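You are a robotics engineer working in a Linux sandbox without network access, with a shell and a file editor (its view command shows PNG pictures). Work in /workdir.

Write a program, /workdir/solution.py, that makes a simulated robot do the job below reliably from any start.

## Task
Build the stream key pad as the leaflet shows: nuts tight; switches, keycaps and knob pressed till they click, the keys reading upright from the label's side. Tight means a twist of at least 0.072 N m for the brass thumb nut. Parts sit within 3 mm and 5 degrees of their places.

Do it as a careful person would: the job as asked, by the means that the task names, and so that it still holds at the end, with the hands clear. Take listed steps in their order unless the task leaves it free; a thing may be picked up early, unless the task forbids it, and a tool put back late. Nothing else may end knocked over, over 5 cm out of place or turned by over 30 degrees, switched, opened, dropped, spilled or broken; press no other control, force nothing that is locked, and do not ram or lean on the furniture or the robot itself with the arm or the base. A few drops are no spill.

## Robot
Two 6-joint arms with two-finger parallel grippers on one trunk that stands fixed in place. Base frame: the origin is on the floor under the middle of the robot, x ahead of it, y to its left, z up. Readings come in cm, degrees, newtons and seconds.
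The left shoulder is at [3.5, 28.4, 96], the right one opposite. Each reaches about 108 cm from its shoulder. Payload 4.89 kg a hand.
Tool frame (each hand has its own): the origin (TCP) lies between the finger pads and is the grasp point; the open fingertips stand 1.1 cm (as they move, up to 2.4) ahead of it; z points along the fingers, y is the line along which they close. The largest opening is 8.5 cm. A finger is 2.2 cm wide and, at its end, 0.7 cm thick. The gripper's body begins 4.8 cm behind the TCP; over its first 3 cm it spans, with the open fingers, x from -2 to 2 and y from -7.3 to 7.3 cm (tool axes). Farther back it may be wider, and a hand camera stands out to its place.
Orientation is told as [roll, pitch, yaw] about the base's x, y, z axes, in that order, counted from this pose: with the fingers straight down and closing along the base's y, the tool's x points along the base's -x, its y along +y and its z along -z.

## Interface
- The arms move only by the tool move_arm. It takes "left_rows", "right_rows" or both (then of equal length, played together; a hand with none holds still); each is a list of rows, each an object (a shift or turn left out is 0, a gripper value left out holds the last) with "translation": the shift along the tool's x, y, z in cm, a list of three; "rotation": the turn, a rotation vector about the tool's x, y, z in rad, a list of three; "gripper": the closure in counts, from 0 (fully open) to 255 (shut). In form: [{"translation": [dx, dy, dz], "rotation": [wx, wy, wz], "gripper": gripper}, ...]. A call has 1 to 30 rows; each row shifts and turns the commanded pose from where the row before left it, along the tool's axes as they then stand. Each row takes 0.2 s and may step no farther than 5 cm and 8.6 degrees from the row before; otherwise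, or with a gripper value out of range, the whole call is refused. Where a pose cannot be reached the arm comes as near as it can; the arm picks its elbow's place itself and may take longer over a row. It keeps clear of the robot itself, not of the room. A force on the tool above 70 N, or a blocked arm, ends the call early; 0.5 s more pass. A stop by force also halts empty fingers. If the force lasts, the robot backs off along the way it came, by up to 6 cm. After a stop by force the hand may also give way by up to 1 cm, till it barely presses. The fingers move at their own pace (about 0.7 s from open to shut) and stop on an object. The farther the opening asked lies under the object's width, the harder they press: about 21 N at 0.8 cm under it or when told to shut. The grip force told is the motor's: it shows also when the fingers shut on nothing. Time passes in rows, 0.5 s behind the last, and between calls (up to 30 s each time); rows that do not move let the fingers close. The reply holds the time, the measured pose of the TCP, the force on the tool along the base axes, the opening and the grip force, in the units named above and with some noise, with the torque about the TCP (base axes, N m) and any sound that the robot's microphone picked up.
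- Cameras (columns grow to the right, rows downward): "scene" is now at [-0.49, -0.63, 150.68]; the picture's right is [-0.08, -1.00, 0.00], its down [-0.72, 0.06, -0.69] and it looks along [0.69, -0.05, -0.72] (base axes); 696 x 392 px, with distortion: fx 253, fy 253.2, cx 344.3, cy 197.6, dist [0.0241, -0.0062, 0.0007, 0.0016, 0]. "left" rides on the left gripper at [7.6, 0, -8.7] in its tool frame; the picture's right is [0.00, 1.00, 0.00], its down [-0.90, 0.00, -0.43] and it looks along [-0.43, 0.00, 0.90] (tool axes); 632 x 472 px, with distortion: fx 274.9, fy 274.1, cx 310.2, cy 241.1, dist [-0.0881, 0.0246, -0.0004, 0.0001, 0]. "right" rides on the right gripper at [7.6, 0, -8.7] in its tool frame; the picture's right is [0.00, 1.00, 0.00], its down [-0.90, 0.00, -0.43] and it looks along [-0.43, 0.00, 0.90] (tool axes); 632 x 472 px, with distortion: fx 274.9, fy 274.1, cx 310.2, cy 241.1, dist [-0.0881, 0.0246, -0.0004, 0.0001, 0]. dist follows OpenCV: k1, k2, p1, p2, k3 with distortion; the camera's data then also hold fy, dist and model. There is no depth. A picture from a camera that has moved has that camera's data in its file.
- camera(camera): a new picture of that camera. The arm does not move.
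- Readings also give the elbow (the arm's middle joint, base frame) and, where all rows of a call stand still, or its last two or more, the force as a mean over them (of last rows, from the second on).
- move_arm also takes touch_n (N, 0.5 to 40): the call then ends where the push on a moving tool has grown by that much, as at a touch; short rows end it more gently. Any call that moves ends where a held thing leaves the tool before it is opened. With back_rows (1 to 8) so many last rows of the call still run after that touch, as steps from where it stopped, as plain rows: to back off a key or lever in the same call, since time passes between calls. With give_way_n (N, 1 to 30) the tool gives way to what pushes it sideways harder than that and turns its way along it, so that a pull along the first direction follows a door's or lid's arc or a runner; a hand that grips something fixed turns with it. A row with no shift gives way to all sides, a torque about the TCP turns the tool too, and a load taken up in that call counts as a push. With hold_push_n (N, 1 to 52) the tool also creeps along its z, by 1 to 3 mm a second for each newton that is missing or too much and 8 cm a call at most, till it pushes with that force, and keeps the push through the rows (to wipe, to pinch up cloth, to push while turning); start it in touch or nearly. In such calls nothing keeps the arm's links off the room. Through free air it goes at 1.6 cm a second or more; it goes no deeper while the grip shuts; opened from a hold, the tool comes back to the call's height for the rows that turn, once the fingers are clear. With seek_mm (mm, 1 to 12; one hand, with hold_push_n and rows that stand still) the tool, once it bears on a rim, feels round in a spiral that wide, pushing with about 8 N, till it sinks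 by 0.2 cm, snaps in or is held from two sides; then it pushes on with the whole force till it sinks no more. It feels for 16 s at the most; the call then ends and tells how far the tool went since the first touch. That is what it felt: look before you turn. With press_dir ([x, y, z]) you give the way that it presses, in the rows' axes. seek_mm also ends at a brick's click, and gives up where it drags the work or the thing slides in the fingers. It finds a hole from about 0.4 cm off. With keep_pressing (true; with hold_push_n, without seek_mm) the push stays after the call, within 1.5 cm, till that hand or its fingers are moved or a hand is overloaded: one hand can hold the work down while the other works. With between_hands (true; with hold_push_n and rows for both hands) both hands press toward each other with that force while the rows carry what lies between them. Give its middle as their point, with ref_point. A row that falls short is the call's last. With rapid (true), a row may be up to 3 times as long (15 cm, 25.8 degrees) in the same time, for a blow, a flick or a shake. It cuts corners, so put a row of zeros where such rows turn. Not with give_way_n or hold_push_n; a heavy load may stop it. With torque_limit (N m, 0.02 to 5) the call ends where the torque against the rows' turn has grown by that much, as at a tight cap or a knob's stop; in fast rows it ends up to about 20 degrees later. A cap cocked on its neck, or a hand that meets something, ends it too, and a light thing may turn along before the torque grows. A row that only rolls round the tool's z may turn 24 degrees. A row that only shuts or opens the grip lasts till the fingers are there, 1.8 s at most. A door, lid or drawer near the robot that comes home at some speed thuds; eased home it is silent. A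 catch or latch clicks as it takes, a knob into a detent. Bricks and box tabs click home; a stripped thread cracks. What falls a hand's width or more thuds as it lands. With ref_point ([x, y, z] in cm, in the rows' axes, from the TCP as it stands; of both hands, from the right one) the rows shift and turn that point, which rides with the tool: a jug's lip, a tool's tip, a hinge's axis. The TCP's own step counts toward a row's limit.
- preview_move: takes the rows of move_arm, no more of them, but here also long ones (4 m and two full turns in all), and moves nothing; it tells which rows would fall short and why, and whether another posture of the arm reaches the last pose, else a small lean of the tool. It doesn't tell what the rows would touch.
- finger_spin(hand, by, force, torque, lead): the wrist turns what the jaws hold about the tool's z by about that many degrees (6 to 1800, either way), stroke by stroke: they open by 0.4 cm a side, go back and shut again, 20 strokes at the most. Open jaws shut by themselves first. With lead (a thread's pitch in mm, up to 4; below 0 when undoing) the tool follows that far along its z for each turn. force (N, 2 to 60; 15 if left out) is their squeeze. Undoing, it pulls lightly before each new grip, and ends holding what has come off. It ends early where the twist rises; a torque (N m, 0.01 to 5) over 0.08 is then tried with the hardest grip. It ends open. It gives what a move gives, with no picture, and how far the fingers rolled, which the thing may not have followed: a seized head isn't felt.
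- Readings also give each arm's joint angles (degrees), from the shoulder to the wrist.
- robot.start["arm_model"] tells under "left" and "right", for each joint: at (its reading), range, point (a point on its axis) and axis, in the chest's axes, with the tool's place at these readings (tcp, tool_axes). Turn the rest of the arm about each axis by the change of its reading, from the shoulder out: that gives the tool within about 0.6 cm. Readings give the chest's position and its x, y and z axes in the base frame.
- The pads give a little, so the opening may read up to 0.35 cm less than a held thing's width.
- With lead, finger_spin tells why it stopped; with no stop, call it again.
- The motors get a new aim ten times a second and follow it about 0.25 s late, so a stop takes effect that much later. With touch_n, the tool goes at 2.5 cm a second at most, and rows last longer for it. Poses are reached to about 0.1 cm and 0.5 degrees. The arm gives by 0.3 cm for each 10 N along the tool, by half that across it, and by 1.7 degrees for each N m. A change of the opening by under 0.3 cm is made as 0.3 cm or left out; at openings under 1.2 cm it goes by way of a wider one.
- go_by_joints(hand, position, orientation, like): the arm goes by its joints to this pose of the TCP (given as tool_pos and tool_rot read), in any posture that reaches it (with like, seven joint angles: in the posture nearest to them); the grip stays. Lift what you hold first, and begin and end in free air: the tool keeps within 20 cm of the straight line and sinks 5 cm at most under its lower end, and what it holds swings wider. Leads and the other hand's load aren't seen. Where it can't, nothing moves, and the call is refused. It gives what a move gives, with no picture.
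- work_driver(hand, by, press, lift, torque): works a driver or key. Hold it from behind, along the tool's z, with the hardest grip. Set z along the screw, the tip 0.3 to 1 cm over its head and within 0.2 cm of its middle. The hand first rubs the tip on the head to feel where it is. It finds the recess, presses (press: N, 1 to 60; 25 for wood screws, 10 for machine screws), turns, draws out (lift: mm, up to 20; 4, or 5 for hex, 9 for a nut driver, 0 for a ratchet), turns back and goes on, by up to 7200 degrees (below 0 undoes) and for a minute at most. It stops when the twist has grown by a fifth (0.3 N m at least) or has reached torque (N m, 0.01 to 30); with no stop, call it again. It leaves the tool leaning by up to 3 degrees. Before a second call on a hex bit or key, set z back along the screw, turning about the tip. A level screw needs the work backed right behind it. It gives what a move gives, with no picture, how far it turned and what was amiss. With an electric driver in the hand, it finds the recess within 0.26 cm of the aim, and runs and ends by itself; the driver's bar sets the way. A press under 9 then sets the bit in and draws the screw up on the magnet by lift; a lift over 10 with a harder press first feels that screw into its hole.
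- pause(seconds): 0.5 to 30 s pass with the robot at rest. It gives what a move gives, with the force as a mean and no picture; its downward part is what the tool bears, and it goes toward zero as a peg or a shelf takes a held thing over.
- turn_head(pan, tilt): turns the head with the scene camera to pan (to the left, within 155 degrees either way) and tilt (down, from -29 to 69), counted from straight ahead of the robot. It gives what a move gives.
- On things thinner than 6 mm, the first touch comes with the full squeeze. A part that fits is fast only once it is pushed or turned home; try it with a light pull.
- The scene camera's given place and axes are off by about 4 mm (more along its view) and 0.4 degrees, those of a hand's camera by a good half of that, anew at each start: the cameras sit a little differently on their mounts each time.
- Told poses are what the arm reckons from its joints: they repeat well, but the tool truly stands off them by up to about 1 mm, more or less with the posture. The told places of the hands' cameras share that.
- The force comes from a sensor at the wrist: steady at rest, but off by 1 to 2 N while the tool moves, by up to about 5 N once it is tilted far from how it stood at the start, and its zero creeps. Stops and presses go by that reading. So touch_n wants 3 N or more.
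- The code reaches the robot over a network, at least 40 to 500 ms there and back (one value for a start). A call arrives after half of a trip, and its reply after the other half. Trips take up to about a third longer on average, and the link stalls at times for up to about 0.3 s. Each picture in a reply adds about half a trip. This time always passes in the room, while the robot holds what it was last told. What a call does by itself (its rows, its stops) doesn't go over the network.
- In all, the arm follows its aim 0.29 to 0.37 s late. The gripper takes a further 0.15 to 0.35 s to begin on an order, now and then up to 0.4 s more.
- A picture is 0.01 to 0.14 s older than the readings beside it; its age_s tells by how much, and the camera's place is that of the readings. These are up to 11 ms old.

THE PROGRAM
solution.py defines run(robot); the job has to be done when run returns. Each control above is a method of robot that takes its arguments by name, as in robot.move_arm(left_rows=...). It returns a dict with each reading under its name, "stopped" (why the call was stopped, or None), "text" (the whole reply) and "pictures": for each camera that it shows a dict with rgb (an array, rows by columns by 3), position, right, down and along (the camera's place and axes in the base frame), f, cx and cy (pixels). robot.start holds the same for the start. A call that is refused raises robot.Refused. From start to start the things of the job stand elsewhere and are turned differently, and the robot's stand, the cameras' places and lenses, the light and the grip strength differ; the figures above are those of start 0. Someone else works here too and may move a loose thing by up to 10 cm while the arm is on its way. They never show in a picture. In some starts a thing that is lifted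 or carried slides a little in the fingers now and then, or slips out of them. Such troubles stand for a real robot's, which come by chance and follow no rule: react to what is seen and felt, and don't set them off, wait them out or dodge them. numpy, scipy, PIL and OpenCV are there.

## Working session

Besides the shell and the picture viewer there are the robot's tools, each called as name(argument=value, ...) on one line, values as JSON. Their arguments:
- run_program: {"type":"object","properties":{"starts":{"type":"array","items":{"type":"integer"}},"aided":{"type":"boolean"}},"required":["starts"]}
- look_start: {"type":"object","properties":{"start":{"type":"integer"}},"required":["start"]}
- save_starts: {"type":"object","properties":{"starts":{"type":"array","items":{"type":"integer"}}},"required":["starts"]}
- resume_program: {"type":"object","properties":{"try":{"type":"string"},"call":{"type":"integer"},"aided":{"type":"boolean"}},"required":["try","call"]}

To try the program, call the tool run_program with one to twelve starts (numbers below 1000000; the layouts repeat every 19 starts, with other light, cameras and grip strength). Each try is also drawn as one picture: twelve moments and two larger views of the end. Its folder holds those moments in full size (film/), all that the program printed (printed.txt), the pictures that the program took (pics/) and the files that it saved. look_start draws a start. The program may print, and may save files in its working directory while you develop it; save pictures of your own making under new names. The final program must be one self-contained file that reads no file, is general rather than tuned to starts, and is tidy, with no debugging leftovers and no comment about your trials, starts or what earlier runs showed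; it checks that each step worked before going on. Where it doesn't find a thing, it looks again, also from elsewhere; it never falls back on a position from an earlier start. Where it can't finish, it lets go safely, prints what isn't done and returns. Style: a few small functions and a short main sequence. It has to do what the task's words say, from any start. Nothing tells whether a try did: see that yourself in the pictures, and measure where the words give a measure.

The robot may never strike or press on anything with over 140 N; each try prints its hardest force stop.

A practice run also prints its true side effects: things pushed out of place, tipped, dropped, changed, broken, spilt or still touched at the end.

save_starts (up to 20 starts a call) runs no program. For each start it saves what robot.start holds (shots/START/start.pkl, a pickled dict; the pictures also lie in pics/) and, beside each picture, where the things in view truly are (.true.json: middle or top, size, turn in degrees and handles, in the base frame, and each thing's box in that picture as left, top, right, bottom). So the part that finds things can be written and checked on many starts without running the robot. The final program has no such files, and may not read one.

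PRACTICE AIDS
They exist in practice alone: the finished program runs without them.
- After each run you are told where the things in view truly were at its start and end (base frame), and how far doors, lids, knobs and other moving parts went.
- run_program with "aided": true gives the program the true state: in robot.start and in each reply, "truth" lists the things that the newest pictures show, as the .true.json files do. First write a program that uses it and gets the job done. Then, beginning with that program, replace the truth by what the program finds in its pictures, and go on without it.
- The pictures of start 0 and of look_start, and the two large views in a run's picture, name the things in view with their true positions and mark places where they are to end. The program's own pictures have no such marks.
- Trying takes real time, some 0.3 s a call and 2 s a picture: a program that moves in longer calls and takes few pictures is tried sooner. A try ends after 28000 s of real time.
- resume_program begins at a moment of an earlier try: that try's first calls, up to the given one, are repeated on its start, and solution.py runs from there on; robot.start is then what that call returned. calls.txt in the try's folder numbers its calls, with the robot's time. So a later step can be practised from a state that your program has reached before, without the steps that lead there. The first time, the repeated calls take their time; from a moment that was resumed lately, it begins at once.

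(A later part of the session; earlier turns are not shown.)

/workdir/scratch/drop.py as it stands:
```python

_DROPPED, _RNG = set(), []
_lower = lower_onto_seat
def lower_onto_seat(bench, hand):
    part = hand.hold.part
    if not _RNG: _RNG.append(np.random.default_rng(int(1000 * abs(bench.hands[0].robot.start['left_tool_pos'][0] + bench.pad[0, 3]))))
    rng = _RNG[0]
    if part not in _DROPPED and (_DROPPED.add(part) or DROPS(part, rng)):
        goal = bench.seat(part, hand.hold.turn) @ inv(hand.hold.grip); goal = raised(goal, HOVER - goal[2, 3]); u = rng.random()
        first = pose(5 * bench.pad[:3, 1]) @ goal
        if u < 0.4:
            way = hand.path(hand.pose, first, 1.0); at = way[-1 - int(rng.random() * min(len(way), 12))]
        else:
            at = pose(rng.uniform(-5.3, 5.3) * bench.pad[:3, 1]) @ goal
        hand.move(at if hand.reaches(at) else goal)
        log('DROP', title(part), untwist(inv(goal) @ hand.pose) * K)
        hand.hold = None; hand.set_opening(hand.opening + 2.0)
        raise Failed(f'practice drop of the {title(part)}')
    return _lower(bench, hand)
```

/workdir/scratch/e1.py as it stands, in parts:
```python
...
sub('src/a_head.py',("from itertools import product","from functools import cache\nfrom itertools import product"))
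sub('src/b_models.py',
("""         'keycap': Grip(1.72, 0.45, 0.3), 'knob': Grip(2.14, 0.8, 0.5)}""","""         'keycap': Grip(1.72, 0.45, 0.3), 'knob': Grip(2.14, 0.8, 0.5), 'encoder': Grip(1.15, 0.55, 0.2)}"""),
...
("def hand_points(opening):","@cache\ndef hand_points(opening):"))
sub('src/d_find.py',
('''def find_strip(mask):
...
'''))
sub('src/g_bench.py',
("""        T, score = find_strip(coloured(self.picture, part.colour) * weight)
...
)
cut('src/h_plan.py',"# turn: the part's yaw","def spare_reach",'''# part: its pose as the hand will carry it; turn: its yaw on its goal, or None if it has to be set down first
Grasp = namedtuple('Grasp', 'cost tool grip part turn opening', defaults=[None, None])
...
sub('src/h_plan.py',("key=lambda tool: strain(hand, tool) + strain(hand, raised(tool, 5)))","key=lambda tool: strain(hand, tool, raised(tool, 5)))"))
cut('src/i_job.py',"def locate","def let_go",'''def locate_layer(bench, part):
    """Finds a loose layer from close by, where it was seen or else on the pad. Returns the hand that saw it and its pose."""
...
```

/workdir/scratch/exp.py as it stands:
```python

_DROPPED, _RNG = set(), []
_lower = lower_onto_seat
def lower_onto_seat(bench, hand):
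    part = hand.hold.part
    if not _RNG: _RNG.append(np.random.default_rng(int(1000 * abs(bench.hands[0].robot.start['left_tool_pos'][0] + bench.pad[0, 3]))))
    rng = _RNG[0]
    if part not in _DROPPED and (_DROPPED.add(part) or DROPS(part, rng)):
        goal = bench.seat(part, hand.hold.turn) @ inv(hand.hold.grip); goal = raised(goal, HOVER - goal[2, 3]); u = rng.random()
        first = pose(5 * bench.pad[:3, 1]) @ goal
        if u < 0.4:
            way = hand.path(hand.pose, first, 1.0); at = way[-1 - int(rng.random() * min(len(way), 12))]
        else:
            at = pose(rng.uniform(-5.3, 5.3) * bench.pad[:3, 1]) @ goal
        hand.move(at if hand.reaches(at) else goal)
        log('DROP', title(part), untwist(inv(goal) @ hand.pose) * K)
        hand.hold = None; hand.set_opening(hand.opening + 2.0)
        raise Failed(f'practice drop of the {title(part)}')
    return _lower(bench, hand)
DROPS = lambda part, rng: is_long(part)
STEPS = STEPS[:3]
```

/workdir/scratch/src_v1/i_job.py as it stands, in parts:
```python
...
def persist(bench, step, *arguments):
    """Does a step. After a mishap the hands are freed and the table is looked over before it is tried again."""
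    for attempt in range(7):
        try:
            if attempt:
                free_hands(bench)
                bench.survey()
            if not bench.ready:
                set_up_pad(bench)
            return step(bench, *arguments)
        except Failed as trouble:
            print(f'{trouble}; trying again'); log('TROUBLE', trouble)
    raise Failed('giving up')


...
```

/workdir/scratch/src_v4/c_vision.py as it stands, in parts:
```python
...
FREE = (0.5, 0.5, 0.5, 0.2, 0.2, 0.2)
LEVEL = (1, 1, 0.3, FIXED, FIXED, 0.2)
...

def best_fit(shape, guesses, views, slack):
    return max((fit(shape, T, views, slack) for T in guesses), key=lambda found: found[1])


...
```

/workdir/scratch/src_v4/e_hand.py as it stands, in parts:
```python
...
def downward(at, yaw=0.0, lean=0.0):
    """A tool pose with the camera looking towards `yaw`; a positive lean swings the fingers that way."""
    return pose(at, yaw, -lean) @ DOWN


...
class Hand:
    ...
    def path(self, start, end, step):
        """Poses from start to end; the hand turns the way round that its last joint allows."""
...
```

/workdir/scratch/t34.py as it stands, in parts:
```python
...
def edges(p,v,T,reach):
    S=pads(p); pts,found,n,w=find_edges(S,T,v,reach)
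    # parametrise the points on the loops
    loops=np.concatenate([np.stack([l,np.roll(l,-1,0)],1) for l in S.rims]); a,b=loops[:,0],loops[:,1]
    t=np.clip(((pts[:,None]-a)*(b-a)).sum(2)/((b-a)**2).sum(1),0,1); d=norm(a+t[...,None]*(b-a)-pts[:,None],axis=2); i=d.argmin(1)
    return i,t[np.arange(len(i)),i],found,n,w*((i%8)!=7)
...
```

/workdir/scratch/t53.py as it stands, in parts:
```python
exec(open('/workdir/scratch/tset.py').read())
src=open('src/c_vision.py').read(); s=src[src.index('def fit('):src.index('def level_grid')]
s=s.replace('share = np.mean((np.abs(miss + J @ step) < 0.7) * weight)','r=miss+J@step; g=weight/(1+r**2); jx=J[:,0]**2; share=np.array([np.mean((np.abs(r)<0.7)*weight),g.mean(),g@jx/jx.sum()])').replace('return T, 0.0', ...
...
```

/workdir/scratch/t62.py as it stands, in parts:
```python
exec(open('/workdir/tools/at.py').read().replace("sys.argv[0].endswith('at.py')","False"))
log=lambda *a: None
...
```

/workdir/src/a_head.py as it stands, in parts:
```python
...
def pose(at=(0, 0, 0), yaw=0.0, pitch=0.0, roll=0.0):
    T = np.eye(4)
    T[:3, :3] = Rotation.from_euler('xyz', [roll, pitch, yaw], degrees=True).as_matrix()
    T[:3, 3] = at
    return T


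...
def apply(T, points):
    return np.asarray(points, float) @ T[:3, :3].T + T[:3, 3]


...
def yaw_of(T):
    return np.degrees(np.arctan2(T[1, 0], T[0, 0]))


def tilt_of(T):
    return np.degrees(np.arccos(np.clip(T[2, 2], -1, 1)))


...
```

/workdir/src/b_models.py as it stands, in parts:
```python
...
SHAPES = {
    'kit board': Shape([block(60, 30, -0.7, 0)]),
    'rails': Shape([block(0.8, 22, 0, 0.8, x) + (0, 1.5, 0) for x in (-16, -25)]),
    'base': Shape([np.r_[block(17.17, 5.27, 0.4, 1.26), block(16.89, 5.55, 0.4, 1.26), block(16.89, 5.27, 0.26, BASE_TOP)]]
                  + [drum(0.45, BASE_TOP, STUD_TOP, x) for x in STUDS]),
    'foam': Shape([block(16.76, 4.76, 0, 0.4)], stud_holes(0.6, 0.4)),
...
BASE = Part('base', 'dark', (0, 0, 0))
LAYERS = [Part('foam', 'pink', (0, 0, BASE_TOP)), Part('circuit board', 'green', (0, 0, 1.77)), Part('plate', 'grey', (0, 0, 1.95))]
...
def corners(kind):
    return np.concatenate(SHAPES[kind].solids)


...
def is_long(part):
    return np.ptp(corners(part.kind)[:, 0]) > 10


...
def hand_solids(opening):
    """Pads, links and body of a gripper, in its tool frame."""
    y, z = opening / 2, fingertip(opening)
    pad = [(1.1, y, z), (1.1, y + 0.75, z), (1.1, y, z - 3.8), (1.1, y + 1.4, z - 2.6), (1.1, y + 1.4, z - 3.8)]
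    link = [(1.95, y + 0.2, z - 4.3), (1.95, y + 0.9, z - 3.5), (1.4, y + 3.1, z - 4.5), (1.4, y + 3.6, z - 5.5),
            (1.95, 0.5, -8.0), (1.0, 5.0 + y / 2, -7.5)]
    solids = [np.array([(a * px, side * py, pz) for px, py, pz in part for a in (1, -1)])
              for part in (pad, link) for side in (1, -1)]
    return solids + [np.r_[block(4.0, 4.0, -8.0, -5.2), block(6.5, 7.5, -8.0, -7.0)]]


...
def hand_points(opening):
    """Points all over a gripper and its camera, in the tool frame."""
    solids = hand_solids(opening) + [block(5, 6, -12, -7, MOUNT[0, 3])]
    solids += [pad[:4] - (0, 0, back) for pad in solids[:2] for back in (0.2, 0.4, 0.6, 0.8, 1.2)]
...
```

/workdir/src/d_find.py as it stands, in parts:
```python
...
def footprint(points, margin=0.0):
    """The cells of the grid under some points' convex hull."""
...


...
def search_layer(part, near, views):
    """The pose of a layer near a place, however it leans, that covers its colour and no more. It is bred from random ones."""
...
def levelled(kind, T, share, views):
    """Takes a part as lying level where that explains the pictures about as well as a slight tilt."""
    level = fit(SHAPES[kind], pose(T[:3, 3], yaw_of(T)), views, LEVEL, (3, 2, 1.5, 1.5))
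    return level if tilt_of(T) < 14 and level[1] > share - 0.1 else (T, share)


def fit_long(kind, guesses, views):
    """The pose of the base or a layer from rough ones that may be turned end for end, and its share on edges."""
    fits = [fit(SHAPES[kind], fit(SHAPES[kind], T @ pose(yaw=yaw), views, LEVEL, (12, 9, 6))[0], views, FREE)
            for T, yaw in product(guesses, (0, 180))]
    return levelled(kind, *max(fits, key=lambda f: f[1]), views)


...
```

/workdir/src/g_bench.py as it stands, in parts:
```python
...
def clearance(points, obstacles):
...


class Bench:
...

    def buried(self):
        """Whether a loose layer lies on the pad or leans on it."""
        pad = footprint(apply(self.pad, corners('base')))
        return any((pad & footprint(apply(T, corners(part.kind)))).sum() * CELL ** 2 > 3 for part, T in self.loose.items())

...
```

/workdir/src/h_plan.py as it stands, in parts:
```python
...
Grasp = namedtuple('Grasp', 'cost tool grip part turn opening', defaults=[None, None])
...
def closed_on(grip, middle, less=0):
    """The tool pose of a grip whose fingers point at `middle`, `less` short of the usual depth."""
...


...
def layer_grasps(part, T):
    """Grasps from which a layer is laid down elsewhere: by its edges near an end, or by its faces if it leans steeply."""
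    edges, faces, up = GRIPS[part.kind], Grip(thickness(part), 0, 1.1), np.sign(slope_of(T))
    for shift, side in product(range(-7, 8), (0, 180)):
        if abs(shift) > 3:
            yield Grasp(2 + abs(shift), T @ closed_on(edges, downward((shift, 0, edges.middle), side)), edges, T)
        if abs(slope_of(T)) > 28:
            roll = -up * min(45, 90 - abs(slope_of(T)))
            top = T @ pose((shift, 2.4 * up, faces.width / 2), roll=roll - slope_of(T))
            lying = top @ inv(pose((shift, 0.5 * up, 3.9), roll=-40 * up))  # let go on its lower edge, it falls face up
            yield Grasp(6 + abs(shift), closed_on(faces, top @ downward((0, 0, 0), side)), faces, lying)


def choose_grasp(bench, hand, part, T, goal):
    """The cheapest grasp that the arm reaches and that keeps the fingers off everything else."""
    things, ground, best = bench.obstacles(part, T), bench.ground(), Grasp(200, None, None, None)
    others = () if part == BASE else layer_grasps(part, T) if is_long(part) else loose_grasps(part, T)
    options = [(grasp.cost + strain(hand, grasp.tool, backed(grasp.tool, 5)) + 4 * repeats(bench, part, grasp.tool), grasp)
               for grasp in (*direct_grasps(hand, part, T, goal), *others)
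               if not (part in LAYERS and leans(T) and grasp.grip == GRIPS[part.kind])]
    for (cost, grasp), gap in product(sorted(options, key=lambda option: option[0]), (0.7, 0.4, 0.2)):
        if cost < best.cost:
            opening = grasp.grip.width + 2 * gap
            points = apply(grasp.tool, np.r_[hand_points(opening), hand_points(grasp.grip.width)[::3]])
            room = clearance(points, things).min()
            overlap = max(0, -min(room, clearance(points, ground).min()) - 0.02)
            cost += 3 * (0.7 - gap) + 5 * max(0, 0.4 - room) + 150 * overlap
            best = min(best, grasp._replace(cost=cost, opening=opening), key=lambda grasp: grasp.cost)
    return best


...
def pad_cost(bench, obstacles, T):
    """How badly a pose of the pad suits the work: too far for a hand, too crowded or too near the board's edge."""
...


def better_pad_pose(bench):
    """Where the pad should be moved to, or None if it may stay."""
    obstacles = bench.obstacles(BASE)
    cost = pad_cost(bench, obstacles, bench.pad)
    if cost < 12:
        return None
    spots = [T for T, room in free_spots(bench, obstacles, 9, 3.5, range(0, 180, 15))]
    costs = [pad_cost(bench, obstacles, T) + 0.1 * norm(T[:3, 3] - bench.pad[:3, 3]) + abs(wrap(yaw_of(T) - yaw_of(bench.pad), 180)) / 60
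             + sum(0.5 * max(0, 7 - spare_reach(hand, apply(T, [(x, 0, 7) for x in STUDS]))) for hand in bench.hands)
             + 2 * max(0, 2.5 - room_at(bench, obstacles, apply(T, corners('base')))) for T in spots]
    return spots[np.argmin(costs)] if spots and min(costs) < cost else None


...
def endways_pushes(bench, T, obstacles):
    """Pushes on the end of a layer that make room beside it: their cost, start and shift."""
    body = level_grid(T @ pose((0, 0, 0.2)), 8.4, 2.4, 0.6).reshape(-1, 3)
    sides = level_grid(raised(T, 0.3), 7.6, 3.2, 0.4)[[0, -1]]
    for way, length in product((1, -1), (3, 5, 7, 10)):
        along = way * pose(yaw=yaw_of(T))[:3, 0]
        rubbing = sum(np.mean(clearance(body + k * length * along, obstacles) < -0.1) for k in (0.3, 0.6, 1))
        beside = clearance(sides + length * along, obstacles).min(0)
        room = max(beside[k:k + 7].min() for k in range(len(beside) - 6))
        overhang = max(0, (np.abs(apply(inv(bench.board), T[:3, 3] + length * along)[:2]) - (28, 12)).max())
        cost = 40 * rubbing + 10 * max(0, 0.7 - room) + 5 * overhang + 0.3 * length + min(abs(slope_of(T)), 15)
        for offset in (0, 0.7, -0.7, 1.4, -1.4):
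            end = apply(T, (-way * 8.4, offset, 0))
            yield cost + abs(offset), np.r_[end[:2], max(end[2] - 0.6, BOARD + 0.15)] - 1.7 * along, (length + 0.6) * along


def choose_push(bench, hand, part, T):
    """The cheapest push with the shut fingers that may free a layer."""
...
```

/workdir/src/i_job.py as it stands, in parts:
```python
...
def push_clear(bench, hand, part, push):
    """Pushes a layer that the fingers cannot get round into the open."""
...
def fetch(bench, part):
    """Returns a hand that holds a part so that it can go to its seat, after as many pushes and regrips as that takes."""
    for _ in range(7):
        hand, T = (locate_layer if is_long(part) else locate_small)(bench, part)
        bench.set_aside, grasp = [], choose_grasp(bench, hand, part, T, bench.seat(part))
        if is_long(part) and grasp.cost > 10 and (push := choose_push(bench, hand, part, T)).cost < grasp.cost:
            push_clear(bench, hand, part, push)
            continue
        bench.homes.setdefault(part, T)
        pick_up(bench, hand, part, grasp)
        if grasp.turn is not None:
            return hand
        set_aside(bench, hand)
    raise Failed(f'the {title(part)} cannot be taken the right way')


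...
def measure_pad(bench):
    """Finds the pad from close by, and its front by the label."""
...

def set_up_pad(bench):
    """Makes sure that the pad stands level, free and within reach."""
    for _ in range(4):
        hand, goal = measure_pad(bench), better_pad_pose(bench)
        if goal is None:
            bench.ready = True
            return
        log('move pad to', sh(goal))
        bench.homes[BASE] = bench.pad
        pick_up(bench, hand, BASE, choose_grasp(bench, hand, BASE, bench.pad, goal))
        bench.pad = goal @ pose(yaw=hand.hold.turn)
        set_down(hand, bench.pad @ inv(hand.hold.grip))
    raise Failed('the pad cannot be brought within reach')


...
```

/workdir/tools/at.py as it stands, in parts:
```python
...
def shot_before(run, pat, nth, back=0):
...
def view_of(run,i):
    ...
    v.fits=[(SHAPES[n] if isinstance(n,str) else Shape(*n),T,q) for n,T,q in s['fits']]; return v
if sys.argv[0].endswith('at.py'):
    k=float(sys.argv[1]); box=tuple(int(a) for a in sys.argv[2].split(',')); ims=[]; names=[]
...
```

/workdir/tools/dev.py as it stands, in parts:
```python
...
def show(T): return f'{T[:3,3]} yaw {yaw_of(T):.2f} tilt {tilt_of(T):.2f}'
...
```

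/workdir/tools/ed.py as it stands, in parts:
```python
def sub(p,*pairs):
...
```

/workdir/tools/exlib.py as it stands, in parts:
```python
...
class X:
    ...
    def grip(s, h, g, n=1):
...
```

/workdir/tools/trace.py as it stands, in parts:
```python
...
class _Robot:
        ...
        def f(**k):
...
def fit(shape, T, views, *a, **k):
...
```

View /workdir/scratch/a.png

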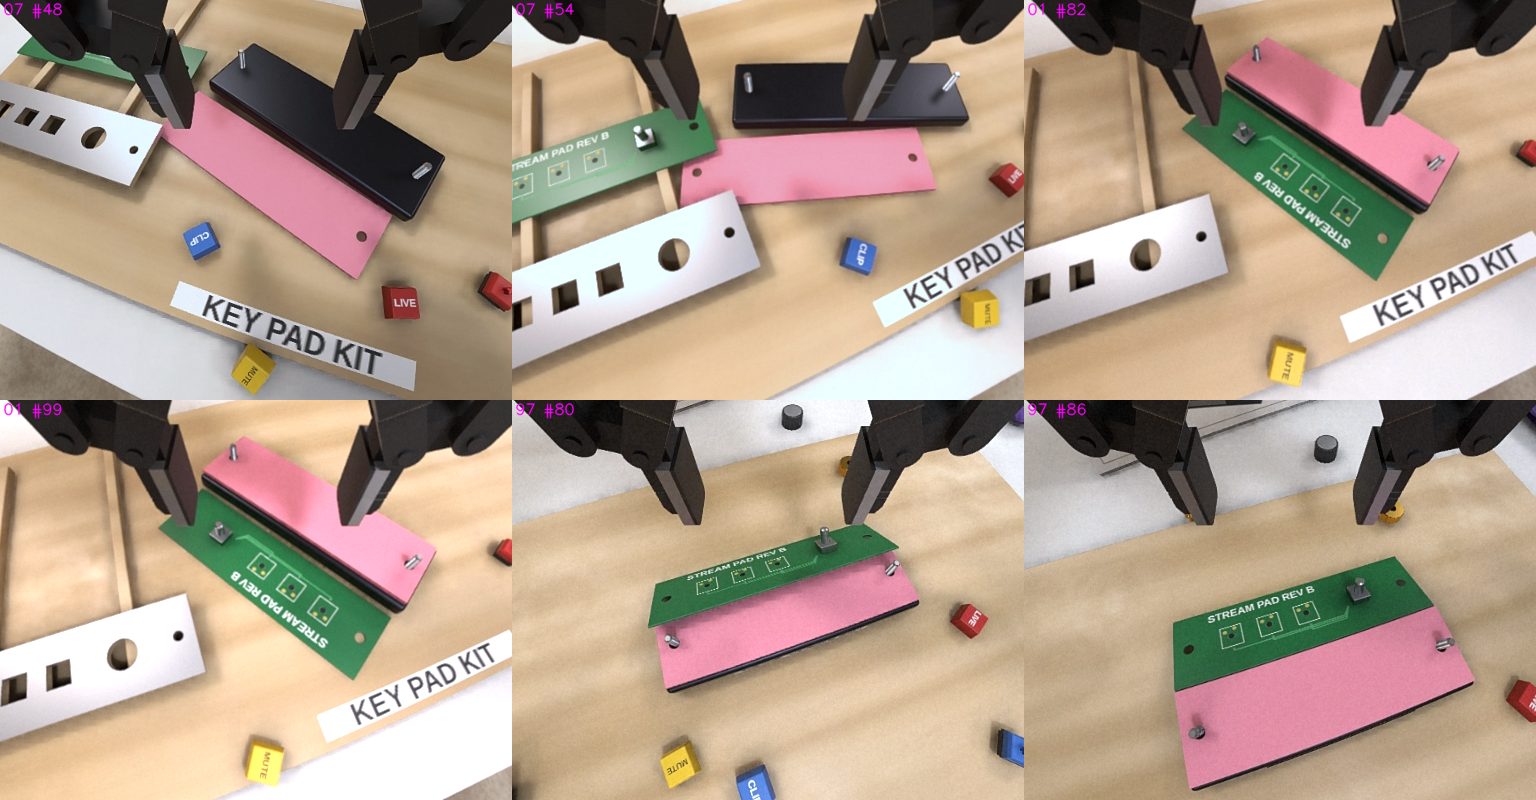

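```bash
cd /workdir && cat > scratch/e2.py <<'E'
import sys; sys.path.insert(0,'tools')
from ed import *
sub('src/b_models.py',("(1.1, y + 1.4, z - 2.6), (1.1, y + 1.4, z - 3.8)]","(1.1, y + 1.35, z - 0.7), (1.1, y + 1.4, z - 3.8)]"))
sub('src/g_bench.py',('''    def buried(self):
        """Whether a loose layer lies on the pad or leans on it."""
        pad = footprint(apply(self.pad, corners('base')))
''','''    def buried(self, margin=0.0):
        """Whether a loose layer lies over the pad, or over a margin around it."""
        pad = footprint(apply(self.pad, corners('base')), margin)
'''))
sub('src/h_plan.py',
("hand_points(grasp.grip.width)[::3]","hand_points(grasp.grip.width - 1.6 * grasp.grip.give)[::3]"),
("""    for shift, side in product(range(-7, 8), (0, 180)):
        if abs(shift) > 3:
            yield Grasp(2 + abs(shift), T @ closed_on(edges, downward((shift, 0, edges.middle), side)), edges, T)
""","""    for shift, side in product(range(-7, 8), (0, 180)):
        for less in (0, 0.15) if abs(shift) > 3 else ():
            tool = closed_on(edges, downward((shift, 0, edges.middle), side), less)
            yield Grasp(abs(shift) + 5 * less / edges.middle, T @ tool, edges, T)
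"""),
("rubbing = sum(np.mean(clearance(body + k * length * along, obstacles) < -0.1) for k in (0.3, 0.6, 1))",
 "rubbing = sum(np.mean(clearance(body + k * length * along, obstacles) < -0.1) ** 0.5 for k in (0.3, 0.6, 1))"),
("""def better_pad_pose(bench):
    \"\"\"Where the pad should be moved to, or None if it may stay.\"\"\"
    obstacles = bench.obstacles(BASE)
    cost = pad_cost(bench, obstacles, bench.pad)
""","""def better_pad_pose(bench, in_the_way):
    \"\"\"Where the pad should be moved to, or None if it may stay.\"\"\"
    obstacles = bench.obstacles(BASE)
    cost = pad_cost(bench, obstacles, bench.pad) + 12 * in_the_way
"""))
sub('src/i_job.py',
("""def set_up_pad(bench):
    \"\"\"Makes sure that the pad stands level, free and within reach.\"\"\"
    for _ in range(4):
        hand, goal = measure_pad(bench), better_pad_pose(bench)
""","""def set_up_pad(bench, in_the_way=False):
    \"\"\"Makes sure that the pad stands level, free and within reach.\"\"\"
    bench.ready = False
    for moves in range(4):
        hand, goal = measure_pad(bench), better_pad_pose(bench, in_the_way and not moves)
"""),
("""        if is_long(part) and grasp.cost > 10 and (push := choose_push(bench, hand, part, T)).cost < grasp.cost:
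            push_clear(bench, hand, part, push)
            continue
""","""        if is_long(part) and grasp.cost > 10:
            if attempt % 2 == 0 and bench.buried(1.8) and not bench.buried() and tilt_of(T) < 5:
                set_up_pad(bench, in_the_way=True)
                continue
            if (push := choose_push(bench, hand, part, T)).cost < grasp.cost:
                push_clear(bench, hand, part, push)
                continue
"""),
("    for _ in range(7):\n        hand, T = (locate","    for attempt in range(7):\n        hand, T = (locate"))
E
python3 scratch/e2.py; cat > scratch/t63.py <<'E'
exec(open('/workdir/tools/at.py').read().replace("sys.argv[0].endswith('at.py')","False"))
run='019_start101'; i=shot_before(run,'long circuit',2); vs=[view_of(run,j) for j in (i-2,i-1,i)]
part=LAYERS[1]; near=pose((70.7,6.4,72.7),33)
g=search_layer(part,near,vs); print(show(g))
for G in (near,g):
  for y in (0,180):
    T0=fit(SHAPES[part.kind],G@pose(yaw=y),vs,LEVEL,(12,9,6))[0]; T,q=fit(SHAPES[part.kind],T0,vs,FREE); print(y,show(T0),'|',show(T),round(q,2), '|', round(fit(SHAPES[part.kind],G@pose(yaw=y),vs,FREE)[1],2))
E
python3 scratch/t63.py
```

```text
[70.721  6.331 72.311] yaw 31.86 tilt 3.41
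0 [70.724  6.358 72.858] yaw 33.01 tilt 0.00 | [70.724  6.385 72.974] yaw 32.76 tilt 9.28 0.7 | 0.86
180 [70.678  6.332 72.794] yaw -147.25 tilt 0.00 | [70.723  6.378 72.934] yaw -147.12 tilt 10.32 0.66 | 0.75
0 [70.748  6.361 72.913] yaw 33.19 tilt 3.41 | [70.724  6.386 72.977] yaw 32.77 tilt 9.19 0.7 | 0.86
180 [70.756  6.374 72.833] yaw -147.18 tilt 3.41 | [70.736  6.388 72.942] yaw -147.13 tilt 10.11 0.67 | 0.75
```

```bash
cd /workdir && cat > scratch/e2.py <<'E'
import sys; sys.path.insert(0,'tools')
from ed import *
sub('src/d_find.py',("""    fits = [fit(SHAPES[kind], fit(SHAPES[kind], T @ pose(yaw=yaw), views, LEVEL, (12, 9, 6))[0], views, FREE)
            for T, yaw in product(guesses, (0, 180))]
    return levelled(kind, *max(fits, key=lambda f: f[1]), views)
""","""    guesses = [T @ pose(yaw=yaw) for T, yaw in product(guesses, (0, 180))]
    guesses += [fit(SHAPES[kind], T, views, LEVEL, (12, 9, 6))[0] for T in guesses]
    return levelled(kind, *best_fit(SHAPES[kind], guesses, views, FREE), views)
"""))
E
python3 scratch/e2.py; python3 scratch/t62.py | cut -c1-150; (cat scratch/drop.py; echo "DROPS = lambda part, rng: is_long(part)"; echo "STEPS = STEPS[:3]") > scratch/exp.py; tools/mk.sh scratch/exp.py
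```

```text
t95 circuit board [71.789  1.251 73.871] yaw -0.08 tilt 31.85 0.86 ready True buried True 6.9
   grasp 4.9 Grip(width=1.15, middle=0.55, depth=0.2, give=0) 0 2.55 [ 4.1 -0.   2.8 -0.  -0.  -0. ]
   push 14.0 [-0.  -3.4 -1.2] 1.95 [0.  4.2 2.6]
100 foam [71.723 -1.269 73.675] yaw 165.41 tilt 21.33 0.93 ready True buried True 8.4
   push 12.8 [-0.  -3.7 -0.8] 1.55 [0.  4.7 1.8]
101 foam [71.897  4.853 73.809] yaw 33.21 tilt 28.20 0.95 ready True buried True 8.8
   push 12.2 [ 0.  -3.4 -1.3] 1.55 [-0.   4.4  2.4]
101 foam [77.378  9.142 73.594] yaw -149.27 tilt 23.39 0.93 ready True buried True 8.3
   push 14.2 [ 2.   3.6 -0.9] 1.55 [-0.  -4.6  2. ]
104 foam [75.884 -2.156 75.513] yaw -92.34 tilt 31.57 0.9 ready True buried True 8.2
   grasp 6.3 Grip(width=np.float64(0.4), middle=0, depth=1.1, give=0) None 1.7999999999999998 [   0.    -3.7    0.5   -0.   111.5 -141.3]
   push 13.0 [-0.  -2.3 -2.9] 1.55 [0.  4.3 2.6]
107 circuit board [ 73.227 -10.801  73.664] yaw 71.87 tilt 21.86 0.88 ready True buried True 6.6
   grasp 4.5 Grip(width=1.15, middle=0.55, depth=0.2, give=0) 0 2.55 [ 4.1 -0.   2.8 -0.  -0.  -0. ]
   push 14.3 [-4.  -3.2 -2.1] 0.15 [-0.   4.6  1.9]
103 foam [75.32   1.291 72.626] yaw -153.82 tilt 0.00 0.93 ready True buried False 9.4
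   grasp 6.1 Grip(width=4.76, middle=0.2, depth=0.2, give=0.7) 0 5.16 [  0.    0.    2.3   0.   -0.  180. ]
   push 11.0 [-10.1   0.    0.2] 0.15 [ 3.6 -0.   0. ]
t97 foam [80.176  2.912 73.326] yaw -90.19 tilt 12.66 0.76 ready True buried True 9.4
   push 13.3 [ 0.  -4.   0.1] 1.55 [0.  4.9 1.1]
103 plate [77.714  4.719 73.403] yaw -151.17 tilt 17.93 0.91 ready True buried True 4.5
   push 26.1 [10.1  0.2 -0.5] 0.15 [-3.6 -0.   0. ]
```

```bash
cd /workdir && cat > scratch/e2.py <<'E'
import sys; sys.path.insert(0,'tools')
from ed import *
sub('src/d_find.py',("""    level = fit(SHAPES[kind], pose(T[:3, 3], yaw_of(T)), views, LEVEL, (3, 2, 1.5, 1.5))
""","""    guesses = [pose((*T[:2, 3], z), yaw_of(T)) for z in (T[2, 3], apply(T, corners(kind))[:, 2].min())]
    level = best_fit(SHAPES[kind], guesses, views, LEVEL, (3, 2, 1.5, 1.5))
"""))
sub('src/c_vision.py',("""def best_fit(shape, guesses, views, slack):
    return max((fit(shape, T, views, slack) for T in guesses), key=lambda found: found[1])""","""def best_fit(shape, guesses, *how):
    return max((fit(shape, T, *how) for T in guesses), key=lambda found: found[1])"""))
E
python3 scratch/e2.py; python3 scratch/t62.py | grep -A2 t97| cut -c1-150; (cat scratch/drop.py; echo "DROPS = lambda part, rng: is_long(part)"; echo "STEPS = STEPS[:3]") > scratch/exp.py; tools/mk.sh scratch/exp.py
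```

```text
t97 foam [80.258  2.911 72.672] yaw -90.21 tilt 0.00 0.79 ready True buried False 12.0
   grasp 81.8 Grip(width=4.76, middle=0.2, depth=0.2, give=0.7) 0 5.56 [-0.   0.   2.1 -0.  -0.   0. ]
   push 11.8 [10.1 -0.   0.2] 0.15 [-5.6  0.   0. ]
```

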